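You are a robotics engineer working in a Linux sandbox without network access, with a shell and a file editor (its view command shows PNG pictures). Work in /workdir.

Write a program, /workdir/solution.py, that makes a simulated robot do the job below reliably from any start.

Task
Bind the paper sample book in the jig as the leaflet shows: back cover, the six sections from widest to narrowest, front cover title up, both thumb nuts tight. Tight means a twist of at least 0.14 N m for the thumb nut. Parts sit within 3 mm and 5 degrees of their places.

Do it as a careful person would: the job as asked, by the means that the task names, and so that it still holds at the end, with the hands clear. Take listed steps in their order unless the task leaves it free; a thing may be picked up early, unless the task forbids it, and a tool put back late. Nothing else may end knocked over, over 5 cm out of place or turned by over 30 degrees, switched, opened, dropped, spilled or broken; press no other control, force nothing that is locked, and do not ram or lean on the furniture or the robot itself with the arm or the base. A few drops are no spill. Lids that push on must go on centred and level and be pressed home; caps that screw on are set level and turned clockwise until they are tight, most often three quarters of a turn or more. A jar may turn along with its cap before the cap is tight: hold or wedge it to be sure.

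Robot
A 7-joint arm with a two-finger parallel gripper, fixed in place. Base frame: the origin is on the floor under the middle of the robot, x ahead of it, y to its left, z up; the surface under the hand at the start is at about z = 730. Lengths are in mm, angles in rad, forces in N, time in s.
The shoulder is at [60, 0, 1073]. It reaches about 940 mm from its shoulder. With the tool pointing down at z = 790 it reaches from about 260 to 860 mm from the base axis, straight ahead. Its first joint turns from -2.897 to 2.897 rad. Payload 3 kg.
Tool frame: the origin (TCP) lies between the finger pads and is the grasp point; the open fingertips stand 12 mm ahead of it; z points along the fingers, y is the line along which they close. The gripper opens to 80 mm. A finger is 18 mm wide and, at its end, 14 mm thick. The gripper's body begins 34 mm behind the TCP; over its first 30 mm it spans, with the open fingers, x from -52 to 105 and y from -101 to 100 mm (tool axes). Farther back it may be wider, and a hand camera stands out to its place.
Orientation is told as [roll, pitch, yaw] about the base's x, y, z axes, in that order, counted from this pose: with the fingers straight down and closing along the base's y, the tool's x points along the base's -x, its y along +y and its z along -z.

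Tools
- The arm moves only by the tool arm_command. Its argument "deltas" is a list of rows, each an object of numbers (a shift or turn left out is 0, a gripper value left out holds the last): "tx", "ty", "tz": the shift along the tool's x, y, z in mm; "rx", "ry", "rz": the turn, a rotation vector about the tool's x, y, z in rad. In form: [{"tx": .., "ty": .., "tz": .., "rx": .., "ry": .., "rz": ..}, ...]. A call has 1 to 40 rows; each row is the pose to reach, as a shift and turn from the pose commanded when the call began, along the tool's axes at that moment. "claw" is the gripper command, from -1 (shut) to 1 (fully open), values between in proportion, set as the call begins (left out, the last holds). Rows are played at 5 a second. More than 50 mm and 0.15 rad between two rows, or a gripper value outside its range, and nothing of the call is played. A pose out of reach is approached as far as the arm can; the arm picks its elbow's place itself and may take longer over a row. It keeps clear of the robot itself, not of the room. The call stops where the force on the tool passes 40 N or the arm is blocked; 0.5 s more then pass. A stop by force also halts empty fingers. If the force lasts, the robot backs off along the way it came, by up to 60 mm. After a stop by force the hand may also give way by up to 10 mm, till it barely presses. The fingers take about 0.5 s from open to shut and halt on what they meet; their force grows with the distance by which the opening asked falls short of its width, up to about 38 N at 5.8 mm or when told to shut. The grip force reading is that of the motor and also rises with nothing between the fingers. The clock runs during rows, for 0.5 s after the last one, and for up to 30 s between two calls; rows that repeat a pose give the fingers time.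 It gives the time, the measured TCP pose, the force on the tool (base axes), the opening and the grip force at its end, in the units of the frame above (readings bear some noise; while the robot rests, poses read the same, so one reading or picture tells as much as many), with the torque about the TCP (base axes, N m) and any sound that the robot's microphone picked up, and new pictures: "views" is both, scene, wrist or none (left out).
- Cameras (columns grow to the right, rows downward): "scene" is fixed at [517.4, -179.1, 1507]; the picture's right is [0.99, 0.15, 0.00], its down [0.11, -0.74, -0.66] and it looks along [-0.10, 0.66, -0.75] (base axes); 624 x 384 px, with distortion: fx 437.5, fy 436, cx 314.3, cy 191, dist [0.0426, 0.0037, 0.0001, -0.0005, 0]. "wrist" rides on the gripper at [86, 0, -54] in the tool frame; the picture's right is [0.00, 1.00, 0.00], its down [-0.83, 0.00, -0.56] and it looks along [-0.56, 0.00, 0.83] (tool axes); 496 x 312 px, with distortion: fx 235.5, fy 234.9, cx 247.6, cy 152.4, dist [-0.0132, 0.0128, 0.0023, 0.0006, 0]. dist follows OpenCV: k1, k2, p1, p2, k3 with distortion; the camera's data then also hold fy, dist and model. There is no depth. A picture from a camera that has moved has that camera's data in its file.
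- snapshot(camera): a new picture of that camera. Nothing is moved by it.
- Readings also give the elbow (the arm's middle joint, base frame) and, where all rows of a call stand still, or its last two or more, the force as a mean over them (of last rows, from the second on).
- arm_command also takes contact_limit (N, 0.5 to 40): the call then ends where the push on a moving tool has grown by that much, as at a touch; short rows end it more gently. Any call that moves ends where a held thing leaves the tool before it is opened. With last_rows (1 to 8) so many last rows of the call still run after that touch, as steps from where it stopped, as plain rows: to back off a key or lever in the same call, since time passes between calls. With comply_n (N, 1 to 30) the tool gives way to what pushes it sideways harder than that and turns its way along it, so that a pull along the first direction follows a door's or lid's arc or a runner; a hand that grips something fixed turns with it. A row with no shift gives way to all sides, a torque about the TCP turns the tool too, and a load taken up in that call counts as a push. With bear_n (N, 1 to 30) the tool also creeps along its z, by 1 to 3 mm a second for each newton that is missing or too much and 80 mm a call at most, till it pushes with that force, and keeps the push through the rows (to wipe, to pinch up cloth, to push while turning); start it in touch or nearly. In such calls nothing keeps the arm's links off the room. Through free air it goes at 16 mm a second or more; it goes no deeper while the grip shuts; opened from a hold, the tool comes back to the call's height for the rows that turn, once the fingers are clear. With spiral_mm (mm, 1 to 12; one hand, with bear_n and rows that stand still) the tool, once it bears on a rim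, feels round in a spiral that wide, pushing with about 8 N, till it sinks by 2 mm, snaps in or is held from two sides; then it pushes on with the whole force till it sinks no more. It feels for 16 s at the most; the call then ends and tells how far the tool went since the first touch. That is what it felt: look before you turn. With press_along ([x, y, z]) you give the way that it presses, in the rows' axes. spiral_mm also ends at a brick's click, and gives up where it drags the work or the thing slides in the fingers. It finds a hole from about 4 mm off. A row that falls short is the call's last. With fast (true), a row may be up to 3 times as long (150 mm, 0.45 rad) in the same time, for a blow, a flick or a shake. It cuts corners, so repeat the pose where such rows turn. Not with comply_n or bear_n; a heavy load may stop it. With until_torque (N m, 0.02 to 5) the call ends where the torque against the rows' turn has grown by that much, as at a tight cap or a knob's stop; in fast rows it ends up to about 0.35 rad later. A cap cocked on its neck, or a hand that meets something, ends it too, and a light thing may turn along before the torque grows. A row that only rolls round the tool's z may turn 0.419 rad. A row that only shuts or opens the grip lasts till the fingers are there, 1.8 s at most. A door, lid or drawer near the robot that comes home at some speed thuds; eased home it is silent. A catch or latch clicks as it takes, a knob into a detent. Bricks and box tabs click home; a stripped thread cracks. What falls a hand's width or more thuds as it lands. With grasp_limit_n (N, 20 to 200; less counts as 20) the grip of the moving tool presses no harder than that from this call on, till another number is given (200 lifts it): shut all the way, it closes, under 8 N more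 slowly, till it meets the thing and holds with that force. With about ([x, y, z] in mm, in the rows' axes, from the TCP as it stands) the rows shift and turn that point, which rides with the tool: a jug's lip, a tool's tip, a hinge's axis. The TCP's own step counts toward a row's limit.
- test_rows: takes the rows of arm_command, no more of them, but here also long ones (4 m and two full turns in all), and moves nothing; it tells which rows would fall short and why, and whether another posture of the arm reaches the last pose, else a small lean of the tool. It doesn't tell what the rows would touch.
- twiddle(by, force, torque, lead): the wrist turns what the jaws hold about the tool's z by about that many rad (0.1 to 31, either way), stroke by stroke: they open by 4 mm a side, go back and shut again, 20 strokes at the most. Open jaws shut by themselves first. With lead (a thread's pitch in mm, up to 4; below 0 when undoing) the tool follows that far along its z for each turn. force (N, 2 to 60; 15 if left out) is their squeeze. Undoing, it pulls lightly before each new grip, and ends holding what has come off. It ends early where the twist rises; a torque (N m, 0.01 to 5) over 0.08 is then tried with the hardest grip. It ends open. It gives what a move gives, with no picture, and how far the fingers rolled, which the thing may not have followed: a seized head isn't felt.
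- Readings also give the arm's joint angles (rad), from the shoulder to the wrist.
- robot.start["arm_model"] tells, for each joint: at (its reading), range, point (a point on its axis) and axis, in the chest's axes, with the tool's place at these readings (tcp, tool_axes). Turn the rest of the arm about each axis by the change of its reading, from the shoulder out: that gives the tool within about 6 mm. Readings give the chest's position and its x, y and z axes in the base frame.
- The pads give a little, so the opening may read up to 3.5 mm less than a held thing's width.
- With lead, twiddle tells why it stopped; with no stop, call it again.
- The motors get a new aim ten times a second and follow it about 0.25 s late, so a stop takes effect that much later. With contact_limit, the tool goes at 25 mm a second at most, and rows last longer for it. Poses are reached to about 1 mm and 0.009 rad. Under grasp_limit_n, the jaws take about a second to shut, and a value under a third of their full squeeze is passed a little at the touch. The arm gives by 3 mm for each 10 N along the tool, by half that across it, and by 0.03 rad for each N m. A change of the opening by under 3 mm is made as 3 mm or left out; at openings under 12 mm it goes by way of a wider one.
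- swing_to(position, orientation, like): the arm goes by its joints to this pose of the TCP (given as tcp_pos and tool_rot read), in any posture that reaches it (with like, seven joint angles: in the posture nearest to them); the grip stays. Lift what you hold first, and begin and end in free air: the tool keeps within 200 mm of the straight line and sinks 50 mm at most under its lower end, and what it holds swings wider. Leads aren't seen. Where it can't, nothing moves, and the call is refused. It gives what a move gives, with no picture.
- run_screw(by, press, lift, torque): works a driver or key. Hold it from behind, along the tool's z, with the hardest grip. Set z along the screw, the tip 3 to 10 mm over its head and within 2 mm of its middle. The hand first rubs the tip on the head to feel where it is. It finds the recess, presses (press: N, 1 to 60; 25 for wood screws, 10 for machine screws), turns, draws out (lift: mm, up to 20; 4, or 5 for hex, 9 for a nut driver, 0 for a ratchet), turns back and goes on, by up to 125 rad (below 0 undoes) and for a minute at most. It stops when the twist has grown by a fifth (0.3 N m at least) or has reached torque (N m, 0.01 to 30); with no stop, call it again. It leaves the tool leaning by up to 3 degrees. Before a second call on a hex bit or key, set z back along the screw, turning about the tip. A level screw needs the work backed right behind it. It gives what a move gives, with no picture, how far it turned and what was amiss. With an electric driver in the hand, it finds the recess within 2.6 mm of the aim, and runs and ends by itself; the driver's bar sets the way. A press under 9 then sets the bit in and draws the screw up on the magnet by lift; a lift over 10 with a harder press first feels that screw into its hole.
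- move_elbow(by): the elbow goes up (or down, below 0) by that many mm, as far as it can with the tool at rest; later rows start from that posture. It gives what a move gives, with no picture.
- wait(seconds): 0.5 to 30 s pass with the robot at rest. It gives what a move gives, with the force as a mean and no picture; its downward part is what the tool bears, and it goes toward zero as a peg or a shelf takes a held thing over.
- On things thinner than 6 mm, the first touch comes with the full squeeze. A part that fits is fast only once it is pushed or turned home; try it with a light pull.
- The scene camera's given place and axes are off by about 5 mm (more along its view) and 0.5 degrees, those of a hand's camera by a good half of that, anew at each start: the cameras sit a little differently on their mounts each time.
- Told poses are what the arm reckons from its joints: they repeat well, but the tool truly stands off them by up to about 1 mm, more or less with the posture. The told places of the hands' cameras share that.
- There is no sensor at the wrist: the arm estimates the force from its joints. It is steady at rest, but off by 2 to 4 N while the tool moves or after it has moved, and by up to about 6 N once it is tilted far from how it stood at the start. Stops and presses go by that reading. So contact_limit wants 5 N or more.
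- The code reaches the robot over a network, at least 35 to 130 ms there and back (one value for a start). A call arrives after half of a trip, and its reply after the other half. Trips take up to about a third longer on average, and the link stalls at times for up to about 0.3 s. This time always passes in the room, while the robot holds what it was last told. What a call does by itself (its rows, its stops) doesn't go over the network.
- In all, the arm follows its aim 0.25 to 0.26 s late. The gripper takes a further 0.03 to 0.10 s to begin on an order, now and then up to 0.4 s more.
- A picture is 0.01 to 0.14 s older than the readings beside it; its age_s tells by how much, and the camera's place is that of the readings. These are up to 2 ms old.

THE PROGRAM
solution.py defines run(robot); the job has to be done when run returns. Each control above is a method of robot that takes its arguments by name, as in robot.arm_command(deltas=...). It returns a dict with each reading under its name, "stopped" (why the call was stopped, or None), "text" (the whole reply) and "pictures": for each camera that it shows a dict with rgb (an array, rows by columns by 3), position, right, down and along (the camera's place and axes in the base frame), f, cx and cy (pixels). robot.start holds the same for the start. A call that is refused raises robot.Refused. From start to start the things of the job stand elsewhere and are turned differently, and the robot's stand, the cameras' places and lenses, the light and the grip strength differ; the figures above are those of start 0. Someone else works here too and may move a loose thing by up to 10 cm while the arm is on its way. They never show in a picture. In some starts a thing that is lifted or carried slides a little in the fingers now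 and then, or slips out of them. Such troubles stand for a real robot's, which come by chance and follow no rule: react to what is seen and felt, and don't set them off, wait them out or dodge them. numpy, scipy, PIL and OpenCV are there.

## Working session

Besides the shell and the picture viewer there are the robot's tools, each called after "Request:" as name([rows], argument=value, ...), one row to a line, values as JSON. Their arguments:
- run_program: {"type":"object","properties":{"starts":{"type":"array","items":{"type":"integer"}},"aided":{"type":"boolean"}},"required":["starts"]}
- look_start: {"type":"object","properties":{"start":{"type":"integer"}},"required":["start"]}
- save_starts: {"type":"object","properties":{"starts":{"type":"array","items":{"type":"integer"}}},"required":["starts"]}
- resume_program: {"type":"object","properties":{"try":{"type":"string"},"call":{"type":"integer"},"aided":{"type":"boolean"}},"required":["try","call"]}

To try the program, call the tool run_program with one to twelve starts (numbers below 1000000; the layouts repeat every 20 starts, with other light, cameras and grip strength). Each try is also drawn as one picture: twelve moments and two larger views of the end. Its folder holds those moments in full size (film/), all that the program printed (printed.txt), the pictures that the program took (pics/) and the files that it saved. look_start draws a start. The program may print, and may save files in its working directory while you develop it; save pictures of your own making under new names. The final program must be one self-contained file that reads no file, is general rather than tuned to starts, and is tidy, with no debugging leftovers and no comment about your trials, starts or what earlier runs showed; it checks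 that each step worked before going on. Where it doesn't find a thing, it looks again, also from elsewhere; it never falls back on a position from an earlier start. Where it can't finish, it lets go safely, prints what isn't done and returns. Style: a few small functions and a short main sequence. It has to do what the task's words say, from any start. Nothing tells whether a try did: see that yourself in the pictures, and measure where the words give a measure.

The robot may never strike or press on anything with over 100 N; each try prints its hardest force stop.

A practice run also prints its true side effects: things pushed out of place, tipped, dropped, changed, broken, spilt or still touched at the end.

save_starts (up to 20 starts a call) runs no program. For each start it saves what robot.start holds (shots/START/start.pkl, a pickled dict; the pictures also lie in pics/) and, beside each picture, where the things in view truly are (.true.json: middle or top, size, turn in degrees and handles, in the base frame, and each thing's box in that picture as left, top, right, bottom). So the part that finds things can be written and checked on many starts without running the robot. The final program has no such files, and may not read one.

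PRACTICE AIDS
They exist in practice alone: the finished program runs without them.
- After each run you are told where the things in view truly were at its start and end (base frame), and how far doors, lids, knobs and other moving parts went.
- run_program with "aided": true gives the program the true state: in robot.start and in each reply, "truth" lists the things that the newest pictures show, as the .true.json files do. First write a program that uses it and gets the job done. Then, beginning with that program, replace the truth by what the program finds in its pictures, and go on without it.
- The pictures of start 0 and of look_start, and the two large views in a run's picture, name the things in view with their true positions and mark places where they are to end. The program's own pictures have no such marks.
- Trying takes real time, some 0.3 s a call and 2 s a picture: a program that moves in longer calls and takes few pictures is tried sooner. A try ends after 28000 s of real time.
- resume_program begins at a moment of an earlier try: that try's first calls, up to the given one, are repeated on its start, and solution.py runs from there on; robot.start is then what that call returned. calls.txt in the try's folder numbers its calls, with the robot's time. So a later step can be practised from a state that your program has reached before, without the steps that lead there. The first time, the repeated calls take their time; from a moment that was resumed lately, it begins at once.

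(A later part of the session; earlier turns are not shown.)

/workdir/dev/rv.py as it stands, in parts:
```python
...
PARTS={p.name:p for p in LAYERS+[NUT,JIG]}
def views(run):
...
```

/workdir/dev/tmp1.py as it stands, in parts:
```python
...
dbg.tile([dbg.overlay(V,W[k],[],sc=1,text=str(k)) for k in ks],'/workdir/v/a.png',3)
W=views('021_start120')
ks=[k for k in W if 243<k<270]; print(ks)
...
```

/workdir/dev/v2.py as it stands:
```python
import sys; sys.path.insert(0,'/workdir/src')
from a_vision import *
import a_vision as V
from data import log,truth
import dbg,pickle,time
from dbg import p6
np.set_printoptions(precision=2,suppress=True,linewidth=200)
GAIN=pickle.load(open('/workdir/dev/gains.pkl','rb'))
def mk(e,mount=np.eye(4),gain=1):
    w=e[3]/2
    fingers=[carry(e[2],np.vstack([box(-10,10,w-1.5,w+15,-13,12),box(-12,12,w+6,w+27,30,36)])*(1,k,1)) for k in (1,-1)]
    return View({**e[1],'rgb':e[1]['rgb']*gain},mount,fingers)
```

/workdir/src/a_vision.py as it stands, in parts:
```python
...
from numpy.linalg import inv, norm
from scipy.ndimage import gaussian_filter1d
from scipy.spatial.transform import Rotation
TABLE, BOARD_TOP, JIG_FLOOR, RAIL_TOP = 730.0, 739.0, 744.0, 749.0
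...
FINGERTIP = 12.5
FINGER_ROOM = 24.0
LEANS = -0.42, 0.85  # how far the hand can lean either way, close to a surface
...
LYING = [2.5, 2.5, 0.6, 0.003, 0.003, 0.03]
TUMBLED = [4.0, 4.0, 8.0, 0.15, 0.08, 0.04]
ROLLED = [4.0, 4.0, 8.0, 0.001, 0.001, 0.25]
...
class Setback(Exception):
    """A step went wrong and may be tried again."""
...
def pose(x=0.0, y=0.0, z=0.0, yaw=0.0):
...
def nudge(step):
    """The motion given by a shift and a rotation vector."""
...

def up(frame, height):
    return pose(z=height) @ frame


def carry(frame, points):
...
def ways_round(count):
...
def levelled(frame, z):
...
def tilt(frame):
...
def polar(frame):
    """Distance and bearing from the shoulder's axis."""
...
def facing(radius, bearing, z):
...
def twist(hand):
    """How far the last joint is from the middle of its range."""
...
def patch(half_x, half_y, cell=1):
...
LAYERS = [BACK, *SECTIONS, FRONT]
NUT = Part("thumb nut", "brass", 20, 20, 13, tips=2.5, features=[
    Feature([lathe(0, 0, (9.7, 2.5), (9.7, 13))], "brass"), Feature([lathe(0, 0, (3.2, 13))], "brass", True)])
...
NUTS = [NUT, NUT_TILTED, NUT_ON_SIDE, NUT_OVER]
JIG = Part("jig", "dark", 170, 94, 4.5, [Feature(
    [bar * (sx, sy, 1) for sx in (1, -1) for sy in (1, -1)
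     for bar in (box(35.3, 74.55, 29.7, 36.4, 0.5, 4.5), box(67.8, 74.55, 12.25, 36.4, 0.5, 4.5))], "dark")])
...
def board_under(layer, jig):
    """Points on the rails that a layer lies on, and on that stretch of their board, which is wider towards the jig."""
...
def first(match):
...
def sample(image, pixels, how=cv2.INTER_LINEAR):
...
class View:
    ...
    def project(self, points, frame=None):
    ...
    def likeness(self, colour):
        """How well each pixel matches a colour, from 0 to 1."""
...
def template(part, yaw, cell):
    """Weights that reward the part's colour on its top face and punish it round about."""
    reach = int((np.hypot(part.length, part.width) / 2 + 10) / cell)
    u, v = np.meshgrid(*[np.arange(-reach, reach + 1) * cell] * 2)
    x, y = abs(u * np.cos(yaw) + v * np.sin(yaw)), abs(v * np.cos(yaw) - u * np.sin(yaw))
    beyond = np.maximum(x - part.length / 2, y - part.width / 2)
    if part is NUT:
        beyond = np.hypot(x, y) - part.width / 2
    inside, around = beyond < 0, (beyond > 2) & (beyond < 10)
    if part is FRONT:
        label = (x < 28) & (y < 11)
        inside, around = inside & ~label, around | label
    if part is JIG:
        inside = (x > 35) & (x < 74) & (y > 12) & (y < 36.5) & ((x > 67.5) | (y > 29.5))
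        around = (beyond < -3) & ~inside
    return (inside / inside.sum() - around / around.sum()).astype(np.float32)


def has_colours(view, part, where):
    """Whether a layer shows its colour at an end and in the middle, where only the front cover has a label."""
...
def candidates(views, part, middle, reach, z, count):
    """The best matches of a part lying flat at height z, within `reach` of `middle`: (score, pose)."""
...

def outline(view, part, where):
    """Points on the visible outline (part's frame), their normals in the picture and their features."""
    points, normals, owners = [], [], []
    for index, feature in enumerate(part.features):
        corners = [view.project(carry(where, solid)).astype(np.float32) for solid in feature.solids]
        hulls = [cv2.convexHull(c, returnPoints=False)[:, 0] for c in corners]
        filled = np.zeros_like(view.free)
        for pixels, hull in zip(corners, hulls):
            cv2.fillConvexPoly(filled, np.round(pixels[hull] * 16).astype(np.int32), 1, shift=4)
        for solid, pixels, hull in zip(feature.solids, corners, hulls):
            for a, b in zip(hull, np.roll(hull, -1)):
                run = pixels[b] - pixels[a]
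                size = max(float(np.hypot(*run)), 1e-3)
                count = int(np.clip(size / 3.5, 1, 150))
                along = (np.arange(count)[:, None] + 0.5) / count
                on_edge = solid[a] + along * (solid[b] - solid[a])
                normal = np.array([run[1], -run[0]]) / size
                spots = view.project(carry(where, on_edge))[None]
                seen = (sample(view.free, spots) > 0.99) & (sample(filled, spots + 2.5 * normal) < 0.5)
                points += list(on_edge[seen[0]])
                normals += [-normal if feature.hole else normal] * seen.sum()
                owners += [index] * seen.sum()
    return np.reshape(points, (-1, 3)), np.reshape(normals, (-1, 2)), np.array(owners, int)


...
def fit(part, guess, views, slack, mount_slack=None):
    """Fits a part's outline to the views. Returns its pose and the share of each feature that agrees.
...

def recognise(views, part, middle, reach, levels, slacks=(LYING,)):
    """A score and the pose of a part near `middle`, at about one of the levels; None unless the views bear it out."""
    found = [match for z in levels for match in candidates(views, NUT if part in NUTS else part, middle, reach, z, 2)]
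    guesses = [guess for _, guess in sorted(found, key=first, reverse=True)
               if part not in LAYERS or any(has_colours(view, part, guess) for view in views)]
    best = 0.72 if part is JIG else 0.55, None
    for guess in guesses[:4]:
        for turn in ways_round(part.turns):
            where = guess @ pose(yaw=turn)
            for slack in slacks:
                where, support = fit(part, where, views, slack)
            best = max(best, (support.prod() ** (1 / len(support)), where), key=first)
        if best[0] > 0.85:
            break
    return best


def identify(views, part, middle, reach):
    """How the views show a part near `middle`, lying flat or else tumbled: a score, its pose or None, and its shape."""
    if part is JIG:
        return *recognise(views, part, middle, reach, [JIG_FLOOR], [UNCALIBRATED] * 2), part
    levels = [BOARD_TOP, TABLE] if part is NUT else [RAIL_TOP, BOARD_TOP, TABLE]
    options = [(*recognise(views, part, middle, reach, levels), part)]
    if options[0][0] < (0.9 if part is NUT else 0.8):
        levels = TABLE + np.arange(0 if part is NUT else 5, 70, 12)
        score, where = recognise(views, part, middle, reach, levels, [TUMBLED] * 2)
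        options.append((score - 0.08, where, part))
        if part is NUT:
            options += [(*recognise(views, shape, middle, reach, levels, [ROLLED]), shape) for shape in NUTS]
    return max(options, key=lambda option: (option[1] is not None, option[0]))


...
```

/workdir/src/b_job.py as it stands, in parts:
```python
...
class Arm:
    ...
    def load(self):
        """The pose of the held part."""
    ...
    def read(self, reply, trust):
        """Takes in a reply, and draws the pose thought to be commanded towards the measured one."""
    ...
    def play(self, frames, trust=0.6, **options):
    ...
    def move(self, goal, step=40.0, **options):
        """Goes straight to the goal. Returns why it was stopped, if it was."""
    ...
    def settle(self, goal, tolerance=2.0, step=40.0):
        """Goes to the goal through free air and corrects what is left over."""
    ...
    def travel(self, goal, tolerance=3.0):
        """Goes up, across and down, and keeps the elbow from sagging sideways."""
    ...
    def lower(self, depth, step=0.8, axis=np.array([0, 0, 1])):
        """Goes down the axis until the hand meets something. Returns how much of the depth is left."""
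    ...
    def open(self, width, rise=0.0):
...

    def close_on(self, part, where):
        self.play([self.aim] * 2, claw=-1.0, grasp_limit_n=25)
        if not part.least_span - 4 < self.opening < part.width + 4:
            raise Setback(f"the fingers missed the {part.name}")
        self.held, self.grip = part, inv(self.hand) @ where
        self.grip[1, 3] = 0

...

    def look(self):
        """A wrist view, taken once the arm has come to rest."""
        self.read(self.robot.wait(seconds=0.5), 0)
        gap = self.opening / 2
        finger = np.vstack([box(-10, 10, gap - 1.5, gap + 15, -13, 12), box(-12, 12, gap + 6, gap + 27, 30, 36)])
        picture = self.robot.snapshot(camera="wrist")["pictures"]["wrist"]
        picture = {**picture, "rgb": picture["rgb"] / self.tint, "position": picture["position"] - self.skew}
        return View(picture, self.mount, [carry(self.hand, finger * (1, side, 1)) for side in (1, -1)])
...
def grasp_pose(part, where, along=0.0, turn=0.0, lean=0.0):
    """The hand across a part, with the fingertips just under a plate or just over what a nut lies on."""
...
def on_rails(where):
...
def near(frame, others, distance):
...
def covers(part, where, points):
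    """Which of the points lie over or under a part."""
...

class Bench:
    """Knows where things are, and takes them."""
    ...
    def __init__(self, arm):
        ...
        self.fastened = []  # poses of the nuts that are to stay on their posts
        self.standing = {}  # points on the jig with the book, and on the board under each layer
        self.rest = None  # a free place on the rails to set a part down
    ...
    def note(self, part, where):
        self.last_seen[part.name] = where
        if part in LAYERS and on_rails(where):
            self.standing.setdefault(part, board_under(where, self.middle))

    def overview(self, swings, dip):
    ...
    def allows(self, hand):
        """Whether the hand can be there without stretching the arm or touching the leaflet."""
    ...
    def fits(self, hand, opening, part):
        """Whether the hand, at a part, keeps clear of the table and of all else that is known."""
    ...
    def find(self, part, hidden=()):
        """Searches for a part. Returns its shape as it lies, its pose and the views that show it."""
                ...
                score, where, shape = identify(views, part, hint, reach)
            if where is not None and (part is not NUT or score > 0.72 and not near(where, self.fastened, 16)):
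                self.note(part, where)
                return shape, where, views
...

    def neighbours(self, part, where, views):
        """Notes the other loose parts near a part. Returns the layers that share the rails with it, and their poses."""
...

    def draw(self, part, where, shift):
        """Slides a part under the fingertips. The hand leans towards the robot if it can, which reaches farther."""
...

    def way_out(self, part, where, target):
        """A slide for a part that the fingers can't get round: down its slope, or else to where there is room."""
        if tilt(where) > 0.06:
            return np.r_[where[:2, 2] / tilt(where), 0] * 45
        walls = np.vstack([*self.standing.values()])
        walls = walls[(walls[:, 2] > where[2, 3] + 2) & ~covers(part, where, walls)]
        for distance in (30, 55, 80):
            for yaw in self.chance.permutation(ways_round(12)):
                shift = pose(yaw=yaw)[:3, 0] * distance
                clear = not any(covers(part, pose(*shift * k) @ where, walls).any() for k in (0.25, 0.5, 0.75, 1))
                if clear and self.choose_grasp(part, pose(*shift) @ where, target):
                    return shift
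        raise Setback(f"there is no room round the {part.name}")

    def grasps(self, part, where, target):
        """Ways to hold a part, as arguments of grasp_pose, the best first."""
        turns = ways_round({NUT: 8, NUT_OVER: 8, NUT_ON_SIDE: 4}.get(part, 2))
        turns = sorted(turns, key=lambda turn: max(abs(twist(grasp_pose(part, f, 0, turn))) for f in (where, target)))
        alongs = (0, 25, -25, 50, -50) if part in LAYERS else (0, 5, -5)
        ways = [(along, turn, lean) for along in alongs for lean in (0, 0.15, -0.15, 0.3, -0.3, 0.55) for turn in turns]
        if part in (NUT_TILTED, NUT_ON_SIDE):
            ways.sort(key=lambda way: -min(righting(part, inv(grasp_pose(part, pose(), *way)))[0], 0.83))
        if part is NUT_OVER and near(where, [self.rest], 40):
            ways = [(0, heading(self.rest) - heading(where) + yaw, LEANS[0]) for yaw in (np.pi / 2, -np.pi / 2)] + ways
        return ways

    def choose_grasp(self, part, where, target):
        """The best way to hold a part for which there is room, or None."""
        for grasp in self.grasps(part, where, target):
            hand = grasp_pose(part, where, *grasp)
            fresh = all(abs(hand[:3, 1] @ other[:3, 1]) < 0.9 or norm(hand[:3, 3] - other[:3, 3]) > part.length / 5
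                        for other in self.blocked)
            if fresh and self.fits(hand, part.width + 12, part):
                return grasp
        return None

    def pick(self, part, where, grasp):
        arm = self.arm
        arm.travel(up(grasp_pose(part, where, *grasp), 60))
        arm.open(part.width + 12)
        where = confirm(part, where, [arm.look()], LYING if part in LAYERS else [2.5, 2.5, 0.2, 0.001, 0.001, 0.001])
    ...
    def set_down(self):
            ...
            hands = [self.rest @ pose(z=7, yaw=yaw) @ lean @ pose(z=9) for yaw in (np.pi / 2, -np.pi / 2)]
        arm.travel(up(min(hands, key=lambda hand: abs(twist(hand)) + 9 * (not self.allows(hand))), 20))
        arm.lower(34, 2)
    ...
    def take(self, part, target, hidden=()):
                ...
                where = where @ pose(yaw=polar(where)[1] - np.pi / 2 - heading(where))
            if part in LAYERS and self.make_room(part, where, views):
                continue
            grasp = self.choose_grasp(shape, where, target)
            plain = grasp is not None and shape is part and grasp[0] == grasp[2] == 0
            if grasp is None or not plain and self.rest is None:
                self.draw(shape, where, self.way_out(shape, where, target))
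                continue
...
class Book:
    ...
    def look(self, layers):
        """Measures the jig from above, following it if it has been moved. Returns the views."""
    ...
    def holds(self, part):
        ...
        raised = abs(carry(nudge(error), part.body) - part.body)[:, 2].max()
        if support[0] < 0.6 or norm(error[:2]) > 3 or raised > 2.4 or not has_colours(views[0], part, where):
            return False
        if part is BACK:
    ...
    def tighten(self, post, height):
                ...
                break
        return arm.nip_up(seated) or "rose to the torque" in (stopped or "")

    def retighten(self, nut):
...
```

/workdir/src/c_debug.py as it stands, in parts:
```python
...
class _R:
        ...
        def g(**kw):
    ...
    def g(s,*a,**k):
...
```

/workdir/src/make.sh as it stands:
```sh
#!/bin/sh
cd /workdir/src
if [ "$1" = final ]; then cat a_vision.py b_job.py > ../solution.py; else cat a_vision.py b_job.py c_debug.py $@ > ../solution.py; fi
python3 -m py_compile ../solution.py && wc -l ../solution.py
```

View /workdir/v/a.png

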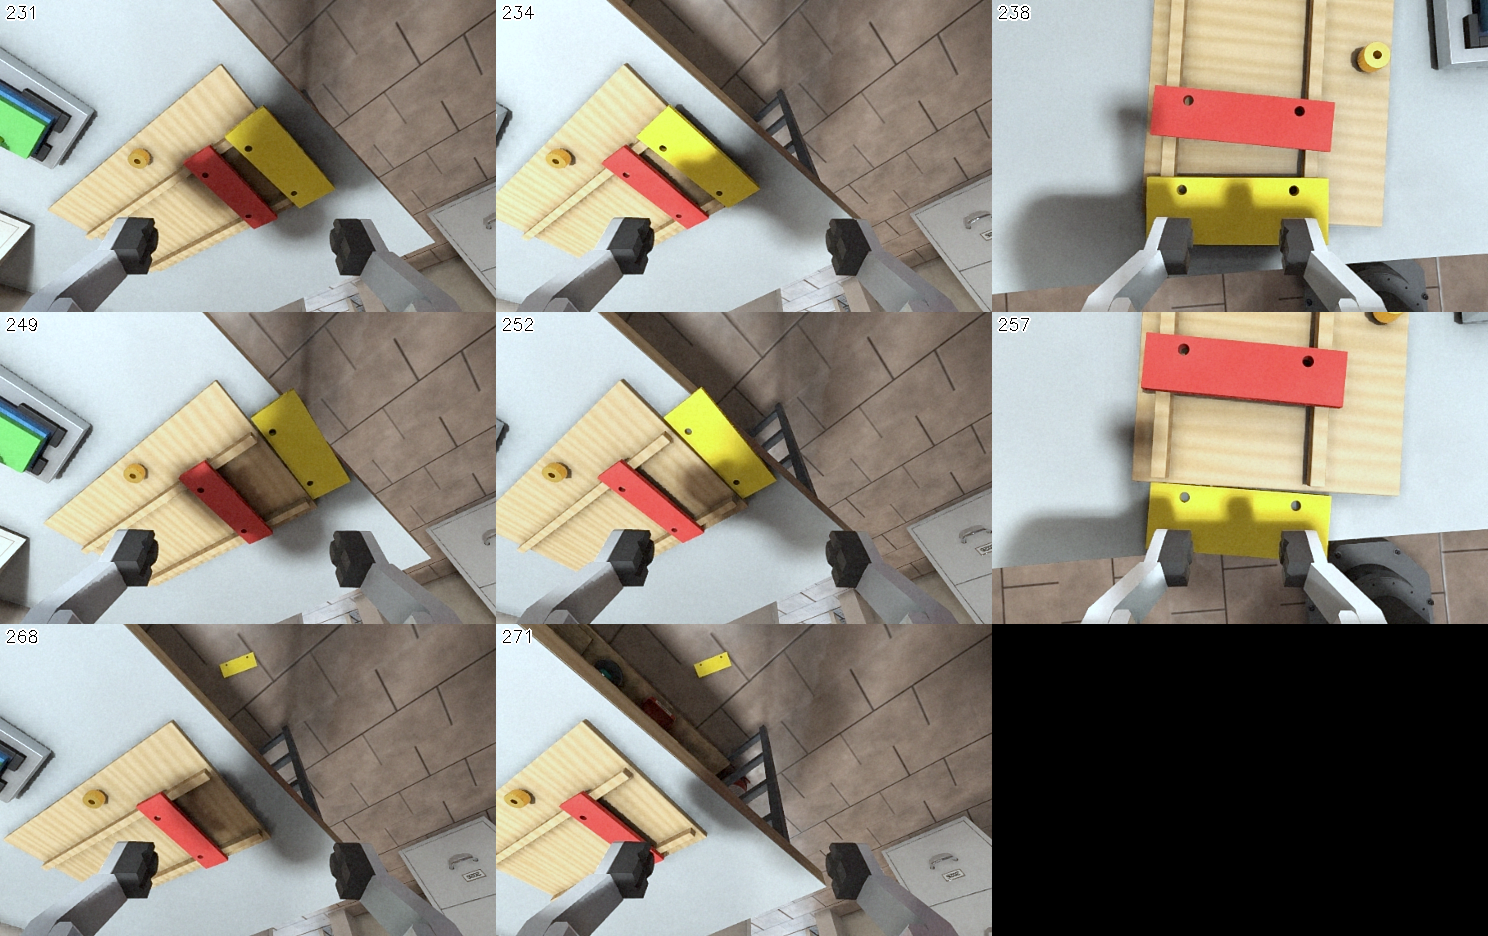

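View /workdir/v/b.png

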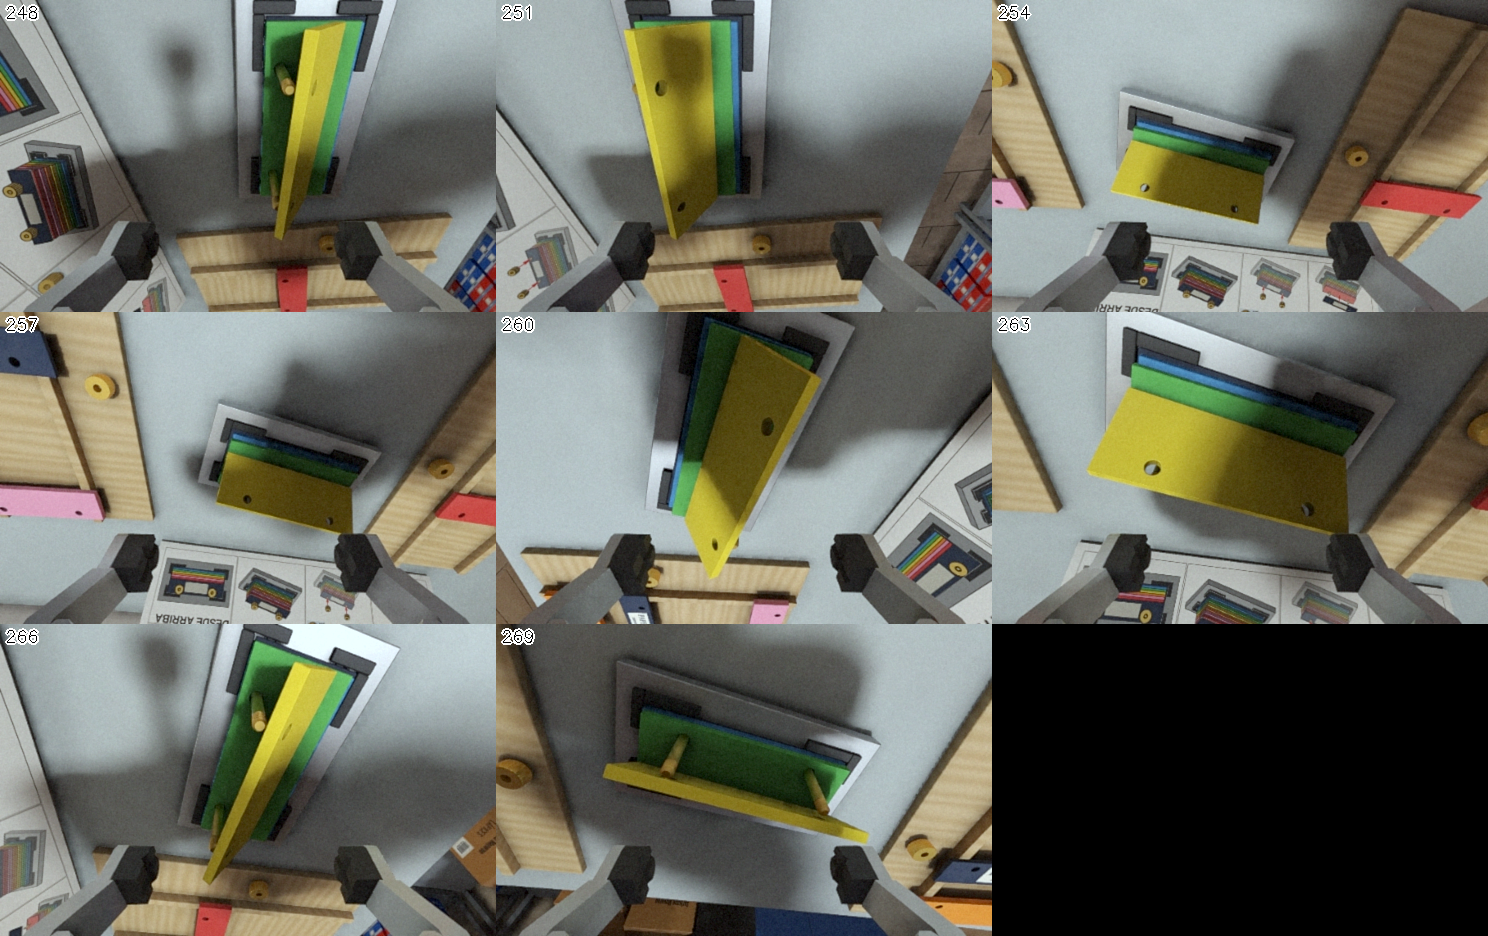

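```bash
cd /workdir/dev; cat > tmp2.py <<'EOF'
import pickle,glob,re,json,numpy as np
s=pickle.load(open('/workdir/shots/9/start.pkl','rb'))
print([ (j['range']) for j in s['arm_model']['joints']] if 'joints' in s['arm_model'] else s['arm_model'])
rows=[]
for f in sorted(glob.glob('/workdir/runs/0[12][0-9]_*/trace.txt')):
    run=f.split('/')[-2]
    if run<'013': continue
    buf=None
    for l in open(f):
        t=l.split('] ',1)[1].rstrip()
        if t.startswith('holds'): buf=[]; name=t[6:]
        elif buf is not None:
            m=re.match(r'  fit (\w+).*\[([^\]]*)\]$',t)
            if m and m.group(1)!='jig': buf.append([float(x) for x in m.group(2).split()])
            if '-> holds' in t:
                if buf: rows.append((name.split()[0] if 'cover' in name else 'section','True' in t,buf[0],run,name))
                buf=None
for k in ('back','section','front'):
    for ok in (True,False):
        r=[x for x in rows if x[0]==k and x[1]==ok]
        if not r: continue
        print(k,ok,len(r))
        print('  by outline',[(x[2],x[3][1:3]+x[3][9:],x[4][:3]) for x in sorted(r,key=lambda x:x[2][0],reverse=not ok)[:6]])
        print('  by second',[(x[2],x[3][1:3]+x[3][9:],x[4][:3]) for x in sorted(r,key=lambda x:x[2][1],reverse=not ok)[:6]])
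EOF
python3 tmp2.py; cd ../runs; grep -h "DROP" 01*/trace.txt | wc -l; for f in $(grep -l DROP 01*/trace.txt); do awk -v f=$f '/DROP/{d=$0;p=1} /TRUE/{if(p){split(d,a,"DROP"); print substr(f,1,12), substr(a[2],1,32), $0; p=0}}' $f; done | sed -E 's/\[[0-9]+ [0-9]+s [0-9.]+m\] +TRUE//' | grep -v nut | cut -c1-130
```

```text
{'at': [0.1487, -0.6079, 0.02164, 2.68432, 0.01326, 1.06744, 0.16249], 'range': [[-2.86234, 2.86234], [-1.72788, 1.72788], [-2.86234, 2.86234], [0.10472, 3.03687], [-2.86234, 2.86234], [-0.57596, 3.12414], [-3.64774, 2.07694]], 'point': [[60.0, 0.0, 0.0], [60.0, 0.0, 0.0], [-118.5, -26.8, 259.4], [-51.8, -15.0, 306.5], [319.1, 46.0, 192.7], [319.1, 46.0, 192.7], [405.8, 59.9, 85.5]], 'axis': [[0.0, 0.0, 1.0], [-0.1482, 0.989, 0.0], [-0.5649, -0.0847, 0.8208], [-0.1658, 0.9861, -0.0124], [0.8638, 0.1391, -0.4843], [-0.1594, 0.9872, -0.0007], [-0.002, -0.001, -1.0]], 'slides': [False, False, False, False, False, False, False], 'tcp': [405.6, 59.8, -14.5], 'tool_axes': [[-1.0, 0.0024, 0.002], [0.0024, 1.0, -0.001], [-0.002, -0.001, -1.0]]}
back True 30
  by outline [([0.72, 0.22], '21120', 'bac'), ([0.78, 0.8], '1335', 'bac'), ([0.78, 0.77], '20115', 'bac'), ([0.83, 0.81], '1433', 'bac'), ([0.83, 0.84], '1435', 'bac'), ([0.83, 0.91], '20120', 'bac')]
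  by second [([0.72, 0.22], '21120', 'bac'), ([0.89, 0.64], '1642', 'bac'), ([0.89, 0.7], '1333', 'bac'), ([0.94, 0.7], '1544', 'bac'), ([0.89, 0.7], '19119', 'bac'), ([0.88, 0.72], '1425', 'bac')]
back False 16
  by outline [([0.52, 0.04], '1433', 'bac'), ([0.52, 0.08], '1658', 'bac'), ([0.5, 0.07], '1658', 'bac'), ([0.5, 0.05], '1658', 'bac'), ([0.49, 0.04], '1425', 'bac'), ([0.47, 0.03], '1658', 'bac')]
  by second [([0.52, 0.08], '1658', 'bac'), ([0.5, 0.07], '1658', 'bac'), ([0.4, 0.06], '1437', 'bac'), ([0.38, 0.06], '1437', 'bac'), ([0.44, 0.05], '1437', 'bac'), ([0.38, 0.05], '1437', 'bac')]
section True 119
  by outline [([0.64, 0.78], '19120', 'ora'), ([0.7, 0.59], '1425', 'ora'), ([0.7, 0.69], '19115', 'ora'), ([0.71, 0.67], '1433', 'red'), ([0.72, 0.72], '1325', 'pin'), ([0.74, 0.74], '1435', 'ora')]
  by second [([0.82, 0.51], '21119', 'red'), ([0.76, 0.53], '21119', 'ora'), ([0.94, 0.55], '19119', 'pin'), ([0.85, 0.56], '19119', 'red'), ([0.9, 0.57], '1657', 'red'), ([0.94, 0.57], '1658', 'pin')]
section False 57
  by outline [([0.66, 0.2], '1435', 'blu'), ([0.66, 0.33], '1642', 'blu'), ([0.6, 0.34], '1657', 'gre'), ([0.58, 0.35], '1335', 'gre'), ([0.58, 0.33], '1435', 'gre'), ([0.56, 0.43], '21209', 'yel')]
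  by second [([0.55, 0.51], '1642', 'gre'), ([0.45, 0.5], '1642', 'red'), ([0.46, 0.47], '1642', 'gre'), ([0.43, 0.47], '19120', 'red'), ([0.5, 0.47], '21209', 'yel'), ([0.47, 0.45], '21209', 'yel')]
front True 20
  by outline [([0.71, 0.72, 0.96], '1541', 'fro'), ([0.77, 0.73, 0.98], '1552', 'fro'), ([0.8, 0.71, 0.98], '1549', 'fro'), ([0.83, 0.74, 0.98], '1544', 'fro'), ([0.84, 0.51, 1.0], '1320', 'fro'), ([0.85, 0.61, 1.0], '1433', 'fro')]
  by second [([0.9, 0.43, 0.92], '1657', 'fro'), ([0.94, 0.46, 1.0], '19120', 'fro'), ([0.84, 0.51, 1.0], '1320', 'fro'), ([0.96, 0.52, 1.0], '1425', 'fro'), ([0.95, 0.52, 1.0], '19115', 'fro'), ([0.99, 0.53, 1.0], '1325', 'fro')]
front False 3
  by outline [([0.64, 0.28, 0.34], '1642', 'fro'), ([0.52, 0.32, 0.0], '1642', 'fro'), ([0.23, 0.32, 0.18], '1328', 'fro')]
  by second [([0.23, 0.32, 0.18], '1328', 'fro'), ([0.52, 0.32, 0.0], '1642', 'fro'), ([0.64, 0.28, 0.34], '1642', 'fro')]
47
014_start25/  blue section left 164 [525.56 3  blue paper section (525.0, 391.0, 749.0) -37.0 10
014_start33/  back cover left 166 [199.32 603  back cover (235.0, 584.0, 768.0) -108.0 20
014_start33/  yellow section left 0 [356.62 5  yellow paper section (363.0, 547.0, 763.0) -139.0 0
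014_start33/  orange section left 294 [489.45  orange paper section (489.0, 251.0, 752.0) -40.0 0
014_start33/  pink section left 11 [395.74 52  pink paper section (423.0, 493.0, 733.0) -142.0 180
014_start35/  back cover left 81 [289.65 597.  back cover (290.0, 596.0, 777.0) -10.0 2
014_start35/  blue section left 229 [576.92 4  blue paper section (573.0, 419.0, 752.0) -39.0 0
014_start35/  green section left 114 [316.44   green paper section (317.0, 666.0, 744.0) -24.0 9
014_start35/  pink section left 27 [414.34 55  pink paper section (413.0, 550.0, 775.0) 9.0 0
014_start35/  red section left 129 [271.76 65  red paper section (277.0, 658.0, 750.0) -29.0 14
014_start37/  back cover left 97 [248.38 478.  back cover (250.0, 477.0, 775.0) -14.0 0
016_start42/  blue section left 173 [636.82 4  blue paper section (636.0, 413.0, 749.0) -48.0 10
016_start42/  green section left 94 [428.74 6  green paper section (429.0, 625.0, 751.0) -52.0 8
016_start42/  pink section left 13 [534.88 52  pink paper section (514.0, 507.0, 775.0) -55.0 0
016_start42/  red section left 134 [371.47 62  red paper section (367.0, 614.0, 753.0) -35.0 13
016_start42/  front cover left 211 [617.19 34  front cover (616.0, 349.0, 750.0) -49.0 8
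016_start57/  green section left 164 [304.37   green paper section (304.0, 616.0, 755.0) -30.0 7
016_start57/  yellow section left 154 [233.22  yellow paper section (235.0, 543.0, 753.0) -28.0 5
016_start57/  orange section left 182 [428.77  orange paper section (428.0, 273.0, 750.0) -41.0 10
016_start57/  pink section left 191 [544.01 3  pink paper section (542.0, 360.0, 745.0) -34.0 10
016_start58/  back cover left 185 [116.48 658  back cover (122.0, 653.0, 775.0) -60.0 10
016_start58/  orange section left 42 [325.01   orange paper section (353.0, 510.0, 733.0) -110.0 0
016_start58/  pink section left 121 [421.66 5  pink paper section (420.0, 520.0, 739.0) -82.0 5
016_start58/  red section left 43 [264.12 608  red paper section (227.0, 619.0, 733.0) -116.0 0
```

```bash
cd /workdir/dev; cat > tmp3.py <<'EOF'
from rv import *
from scipy.ndimage import label
def carved(views, part, middle, reach):
    grid = np.array([carry(levelled(middle, z), patch(reach, reach, 3)) for z in np.arange(TABLE, TABLE + 90, 3)])
    pixels = [view.project(np.vstack(grid)) for view in views]
    seen = sum(sample(view.free, at) for view, at in zip(views, pixels))
    shown = sum(sample(view.free * view.likeness(part.colour), at) for view, at in zip(views, pixels))
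    blobs, count = label(((shown > 0.85 * seen) & (seen > 2.5)).reshape(grid.shape[:3]))
    if not count: return None
    points = grid[blobs == 1 + np.bincount(blobs.ravel())[1:].argmax()]
    _,s,ax = np.linalg.svd(points - points.mean(0), full_matrices=False)
    along, normal = ax[0], ax[2]*np.sign(ax[2,2])
    w = pose(*points.mean(0)); w[:3,:3] = np.c_[along, np.cross(normal, along), normal]
    print('   n',len(points),'size',s/np.sqrt(len(points))*np.sqrt(12))
    return w @ pose(z=-part.height/2)
W=views('021_start120'); ks=sorted(W)
part=PARTS['yellow section']
for lo,hi in ((252,269),(351,370),(377,395),(397,414),(422,440)):
    vs=[W[k] for k in ks if lo<k<=hi][-6:]
    t=time.time(); g=carved(vs,part,pose(402,504,750),130); print(len(vs),p6(g),time.time()-t)
    for turn in (0,np.pi):
        w=g@pose(yaw=turn)
        for _ in range(2): w,s=fit(part,w,vs,TUMBLED)
        print('     ',p6(w),s,np.degrees(np.arccos(w[2,2])),time.time()-t)
EOF
python3 tmp3.py; cd ../runs; grep -n -E "tumbled [56] 0.[0-9]+ \[" 01[468]*/trace.txt | grep -v nut | cut -c1-170 | head -40
```

```text
   n 2211 size [125.78  46.64  14.57]
6 [412.67 501.81 780.90 r-63.20 p-3.16 y125.78] 0.2077791690826416
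      [410.17 504.15 780.62 r-59.05 p-0.17 y126.34] [0.64 0.16] 59.04542200073381 0.9979219436645508
      [407.49 507.80 780.65 r59.12 p0.02 y-53.74] [0.83 0.66] 59.11837916030799 1.7911481857299805
   n 2038 size [128.84  47.47  16.13]
6 [404.88 510.87 778.18 r63.67 p-2.32 y-54.75] 0.19039273262023926
      [407.60 507.86 780.38 r59.14 p0.06 y-53.78] [0.9  0.77] 59.137908366439625 0.849581241607666
      [407.54 507.90 780.31 r-59.19 p-0.07 y126.22] [0.91 0.11] 59.19165718080431 1.5872869491577148
   n 1633 size [122.64  46.28   8.1 ]
6 [409.63 503.62 779.79 r-59.13 p-2.02 y125.07] 0.22790884971618652
      [407.48 507.99 780.35 r-59.39 p-0.03 y126.23] [0.92 0.15] 59.38789335345714 0.9211719036102295
      [407.53 507.97 780.44 r59.33 p0.03 y-53.75] [0.91 0.69] 59.331304149257505 1.9935581684112549
   n 2381 size [129.67  48.68  16.19]
6 [410.04 505.44 779.65 r-65.99 p-0.64 y125.99] 0.21145224571228027
      [407.52 508.10 780.57 r-59.07 p-0.06 y126.24] [0.89 0.14] 59.0744335738544 1.3127028942108154
      [407.56 508.05 780.54 r59.08 p0.09 y-53.76] [0.89 0.7 ] 59.07906236388986 2.417379140853882
   n 2376 size [131.23  51.34  20.09]
6 [409.99 505.47 778.30 r-70.61 p-2.76 y125.72] 0.26566100120544434
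      [407.45 507.93 780.48 r-59.22 p-0.11 y126.24] [0.97 0.1 ] 59.21797760801592 1.202268362045288
      [407.50 507.91 780.49 r59.15 p0.10 y-53.73] [0.96 0.79] 59.15203548077673 1.878157377243042
018_start115/trace.txt:25:[51 78s 4.5m]   recognise back cover  tumbled 6 0.64 [120.92 676.47 748.58 r-0.15 p0.19 y-59.61]
018_start115/trace.txt:58:[77 162s 9.7m]   recognise orange section  tumbled 6 0.75 [484.58 306.26 748.60 r0.18 p0.08 y-40.50]
018_start116/trace.txt:23:[49 79s 5.0m]   recognise back cover  tumbled 6 0.77 [157.57 639.88 748.70 r-0.27 p0.11 y-42.47]
018_start120/trace.txt:68:[78 137s 8.5m]   recognise front cover  tumbled 6 0.66 [124.12 584.64 747.69 r-9.33 p-0.06 y-44.86]
```

```bash
cd /workdir/src; cp a_vision.py old/a_021.py; cp b_job.py old/b_021.py
python3 - <<'EOF'
a=open('a_vision.py').read()
def sub(s,old,new):
    assert s.count(old)==1,(s.count(old),old)
    return s.replace(old,new)
def between(s,i,j,new):
    x=s.index(i); y=s.index(j,x); return s[:x]+new+s[y:]
a=sub(a,"from scipy.ndimage import gaussian_filter1d","from scipy.ndimage import gaussian_filter1d, label")
a=sub(a,'''        label = (x < 28) & (y < 11)
        inside, around = inside & ~label, around | label''','''        title = (x < 28) & (y < 11)
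        inside, around = inside & ~title, around | title''')
a=sub(a,'''def up(frame, height):''','''def roll(angle):
    return nudge([0, 0, 0, angle, 0, 0])


def up(frame, height):''')
a=sub(a,'''def outline(view, part, where):''','''def carved(views, part, middle, reach):
    """Guesses at the pose of a layer at any slope, from the space that three or more views all show in its colour."""
    grid = np.array([carry(levelled(middle, z), patch(reach, reach, 3)) for z in TABLE + np.arange(0, 90, 3)])
    pixels = [view.project(np.vstack(grid)) for view in views]
    seen = sum(sample(view.free, at) for view, at in zip(views, pixels))
    shown = sum(sample(view.free * view.likeness(part.colour), at) for view, at in zip(views, pixels))
    blobs, count = label(((shown > 0.85 * seen) & (seen > 2.5)).reshape(grid.shape[:3]))
    guesses = []
    for points in (grid[blobs == i] for i in np.argsort(np.bincount(blobs.ravel()))[::-1][1:3]):
        if len(points) > 150:
            along, _, normal = np.linalg.svd(points - points.mean(0), full_matrices=False)[2]
            normal = np.copysign(1, normal[2]) * normal
            guess = pose(*points.mean(0) - normal * part.height / 2)
            guess[:3, :3] = np.c_[along, np.cross(normal, along), normal]
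            guesses.append(guess)
    return guesses


def outline(view, part, where):'''.replace("blobs, count = label","blobs, _ = label"))
a=between(a,"def recognise(","def identify(",'''def best_fit(views, part, guesses, slacks):
    """The score and the pose of the best of the guesses once fitted; None unless the views bear it out."""
    best = 0.72 if part is JIG else 0.55, None
    for guess in guesses[:4]:
        for turn in ways_round(part.turns):
            where = guess @ pose(yaw=turn)
            for slack in slacks:
                where, support = fit(part, where, views, slack)
            best = max(best, (support.prod() ** (1 / len(support)), where), key=first)
        if best[0] > 0.85:
            break
    return best


def recognise(views, part, middle, reach, levels, slacks=(LYING,)):
    """A score and the pose of a part near `middle`, at about one of the levels, or None."""
    found = [match for z in levels for match in candidates(views, NUT if part in NUTS else part, middle, reach, z, 2)]
    guesses = [guess for _, guess in sorted(found, key=first, reverse=True)
               if part not in LAYERS or any(has_colours(view, part, guess) for view in views)]
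    return best_fit(views, part, guesses, slacks)


''')
a=sub(a,'''        score, where = recognise(views, part, middle, reach, levels, [TUMBLED] * 2)
        options.append((score - 0.08, where, part))
        if part is NUT:
            options += [(*recognise(views, shape, middle, reach, levels, [ROLLED]), shape) for shape in NUTS]
''','''        tumbled = [recognise(views, part, middle, reach, levels, [TUMBLED] * 2)]
        if part is NUT:
            options += [(*recognise(views, shape, middle, reach, levels, [ROLLED]), shape) for shape in NUTS]
        else:
            tumbled.append(best_fit(views, part, carved(views, part, middle, reach + 50), [TUMBLED] * 2))
        options += [(score - 0.08, where, part) for score, where in tumbled]
''')
open('a_vision.py','w').write(a)

s=open('b_job.py').read()
s=between(s,"    def close_on(self","    def look(self):",'''    def shut(self, force):
        self.play([self.aim] * 2, claw=-1.0, grasp_limit_n=force)

    def close_on(self, part, where):
        self.shut(25)
        if not part.least_span - 4 < self.opening < part.width + 4:
            raise Setback(f"the fingers missed the {part.name}")
        self.held, self.grip = part, inv(self.hand) @ where
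        self.grip[1, 3] = 0

    def nip_up(self, hand):
        """Gives a nut a last slow stroke with a firm grip, which slips once the nut is home."""
        self.settle(facing(*polar(hand), hand[2, 3]) @ pose(yaw=np.pi / 4 + 1.4), 0.7)
        self.shut(36)
        self.play([self.aim @ pose(yaw=-0.07 * row) for row in range(1, 31)], 1)
        self.open(NUT.width + 12)

''')
s=sub(s,'''        return arm.nip_up(seated) or "rose to the torque" in (stopped or "")''','''        arm.nip_up(seated)
        return "rose to the torque" in (stopped or "")''')
s=sub(s,'''class Bench:''','''def extent(part, where, rails):
    """From where to where a layer reaches along the y of the rails."""
    along = carry(inv(rails) @ where, part.body)[:, 1]
    return np.array([along.min(), along.max()])


def shunts(part, shift, row):
    """How far each layer of a row of extents has to give way, for one of them to shift and have finger room."""
    plan, middle = {part: shift}, row[part].mean()
    for side in (1, -1):
        edge = side * (middle + shift) + part.width / 2 + FINGER_ROOM
        for other in sorted(row, key=lambda other: side * row[other].mean()):
            if side * (row[other].mean() - middle) > 0:
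                push = max(0, edge - min(side * row[other]))
                plan[other], edge = side * push, max(side * row[other]) + push + 5
    return {layer: push for layer, push in reversed(plan.items()) if abs(push) > 2}


class Bench:''')
s=sub(s,'''        self.standing = {}  #''','''        self.slots = {}  # where on the rails each layer was first seen
        self.standing = {}  #''')
s=sub(s,'''        if part in LAYERS and on_rails(where):
            self.standing.setdefault(part, board_under(where, self.middle))
''','''        if part in LAYERS and on_rails(where) and part not in self.slots:
            self.slots[part] = levelled(where, RAIL_TOP)
            self.standing[part] = board_under(where, self.middle)
''')
s=sub(s,'''            if where is not None and (part is not NUT or score > 0.72 and not near(where, self.fastened, 16)):
''','''            if where is not None and self.credible(part, score, where, views):
''')
s=between(s,"    def neighbours(self","    def draw(self",'''    def credible(self, part, score, where, views):
        """Whether a match is neither a fastened nut nor rather another layer of a like colour."""
        if part is NUT:
            return score > 0.72 and not near(where, self.fastened, 16)
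        rivals = [other for other in self.loose if other not in (part, NUT)]
        return part is JIG or all(recognise(views, other, where, 6, [where[2, 3]])[0] <= score + 0.08 for other in rivals)

    def note_neighbours(self, part, where, views):
        for other in self.loose:
            if other is not part:
                score, there = recognise(views, other, where, 170, [BOARD_TOP if other is NUT else RAIL_TOP])
                if score > 0.6 and self.credible(other, score, there, views):
                    self.note(other, there)

    def make_room(self, part, where):
        """Draws layers along their rails until the hand can take a part. Returns whether anything was moved."""
        rails = self.slots[part]

        def along_rails(places):
            return {layer: extent(layer, there, rails) for layer, there in places
                    if on_rails(there) and abs((inv(rails) @ there)[0, 3]) < 100}

        def effort(plan):
            overhang = [abs(row[layer].mean() + push - ends.mean()) - np.ptp(ends) / 2 + 18 for layer, push in plan.items()]
            return sum(40 + abs(push) for push in plan.values()) + 30 * np.maximum(overhang, 0).sum()

        row = along_rails((layer, self.last_seen[layer.name]) for layer in self.loose if layer in self.slots)
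        ends = np.array([pick([*along_rails(self.slots.items()).values()]) for pick in (np.min, np.max)])
        hand = grasp_pose(part, where)
        plans = [shunts(part, shift, row) for shift in range(-150, 151, 3) if part in row
                 and all(self.allows(pose(*rails[:3, 1] * k) @ hand) for k in (shift, shift - 4 * np.sign(shift)))]
        plan = min(plans, key=effort, default={})
        for layer, push in plan.items():
            self.draw(layer, where if layer is part else self.find(layer)[1], rails[:3, 1] * push)
        return bool(plan)

''')
s=between(s,"    def way_out(self","    def grasps(self",'''    def way_out(self, part, where, target):
        """A slide for a part that the fingers can't get round: down its slope, or else to where there is room.

        The table may end just beyond the things that stand on it, so slides that stay among them come first.
        """
        if tilt(where) > 0.06:
            return np.r_[where[:2, 2] / tilt(where), 0] * 45
        walls = np.vstack([*self.standing.values()])
        among = cv2.convexHull(walls[:, :2].astype(np.float32))
        walls = walls[(walls[:, 2] > where[2, 3] + 2) & ~covers(part, where, walls)]
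        shifts = [pose(yaw=yaw)[:3, 0] * distance for distance in (30, 55, 80, 120) for yaw in ways_round(12)]
        shifts.sort(key=lambda shift: norm(shift) + self.chance.uniform(0, 20)
                    - 4 * min(0, cv2.pointPolygonTest(among, tuple(where[:2, 3] + shift[:2]), True)))
        for shift in shifts:
            clear = not any(covers(part, pose(*shift * k) @ where, walls).any() for k in (0.25, 0.5, 0.75, 1))
            if clear and self.choose_grasp(part, pose(*shift) @ where, target):
                return shift
        raise Setback(f"there is no room round the {part.name}")

    def lay_flat(self, part, where):
        """Pinches a steeply leaning layer by its faces, stands it aslant at the rest and lets it sink flat."""
        arm, side, lean = self.arm, np.sign(where[2, 1]), np.arccos(abs(where[2, 1]))
        ridge = pose(*carry(where, np.array([0, side * part.width, part.height]) / 2),
                     np.arctan2(side * where[1, 0], side * where[0, 0]))
        ways = [(ridge @ roll(-angle) @ pose(y=-6 * np.tan(min(lean - angle, 1)), yaw=turn), turn)
                for angle in np.minimum((0.45, 0.2, 0), lean) for turn in (0, np.pi)]
        hand, turn = next((way for way in ways if self.fits(way[0], 40, part)), (None, None))
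        if hand is None:
            raise Setback(f"there is no room to reach the {part.name}")
        arm.travel(up(hand, 55))
        arm.open(40)
        arm.settle(hand @ pose(z=22), 1.5, 20)
        arm.lower(22, 2, hand[:3, 2])
        arm.shut(25)
        arm.move(up(arm.aim, 75), 15)
        aslant = pose(y=-part.width / 2) @ roll(-0.35) @ pose(z=part.width, yaw=turn)
        hand = self.handiest([self.rest @ pose(yaw=yaw) @ aslant for yaw in (0, np.pi)])
        arm.travel(up(hand, 75))
        arm.settle(up(hand, 15))
        arm.lower(30, 2)
        arm.open(20)
        arm.move(arm.aim @ pose(z=30), 10)
        self.last_seen[part.name] = self.rest

    def handiest(self, hands):
        return min(hands, key=lambda hand: abs(twist(hand)) + 9 * (not self.allows(hand)))

''')
s=sub(s,"arm.travel(up(min(hands, key=lambda hand: abs(twist(hand)) + 9 * (not self.allows(hand))), 20))","arm.travel(up(self.handiest(hands), 20))")
s=sub(s,'''            if part in LAYERS and self.make_room(part, where, views):
                continue
            grasp = self.choose_grasp(shape, where, target)
            plain = grasp is not None and shape is part and grasp[0] == grasp[2] == 0
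            if grasp is None or not plain and self.rest is None:
''','''            if part in LAYERS:
                self.note_neighbours(part, where, views)
            grasp = self.choose_grasp(shape, where, target)
            plain = grasp is not None and shape is part and grasp[0] == grasp[2] == 0
            if part in LAYERS and on_rails(where) and not plain and self.make_room(part, where):
                continue
            if part in LAYERS and abs(where[2, 1]) > (0.62 if grasp else 0.4) and self.rest is not None:
                self.lay_flat(part, where)
                continue
            if grasp is None or not plain and self.rest is None:
''')
s=sub(s,'''        if support[0] < 0.6 or norm(error[:2]) > 3 or raised > 2.4 or not has_colours(views[0], part, where):
''','''        doubtful = support[0] < 0.55 or support.mean() < 0.56 or support.min() < 0.35
        if doubtful or norm(error[:2]) > 3 or raised > 2.4 or not has_colours(views[0], part, where):
''')
open('b_job.py','w').write(s)
a=open('a_vision.py').read()
a=sub(a,"FINGER_ROOM = 24.0","FINGER_ROOM = 27.0")
open('a_vision.py','w').write(a)
EOF
awk 'length>122{print FILENAME": "FNR": "length}' a_vision.py b_job.py; ./make.sh final; python3 --version
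```

```text
b_job.py: 316: 124
1263 ../solution.py
Python 3.13.15
```

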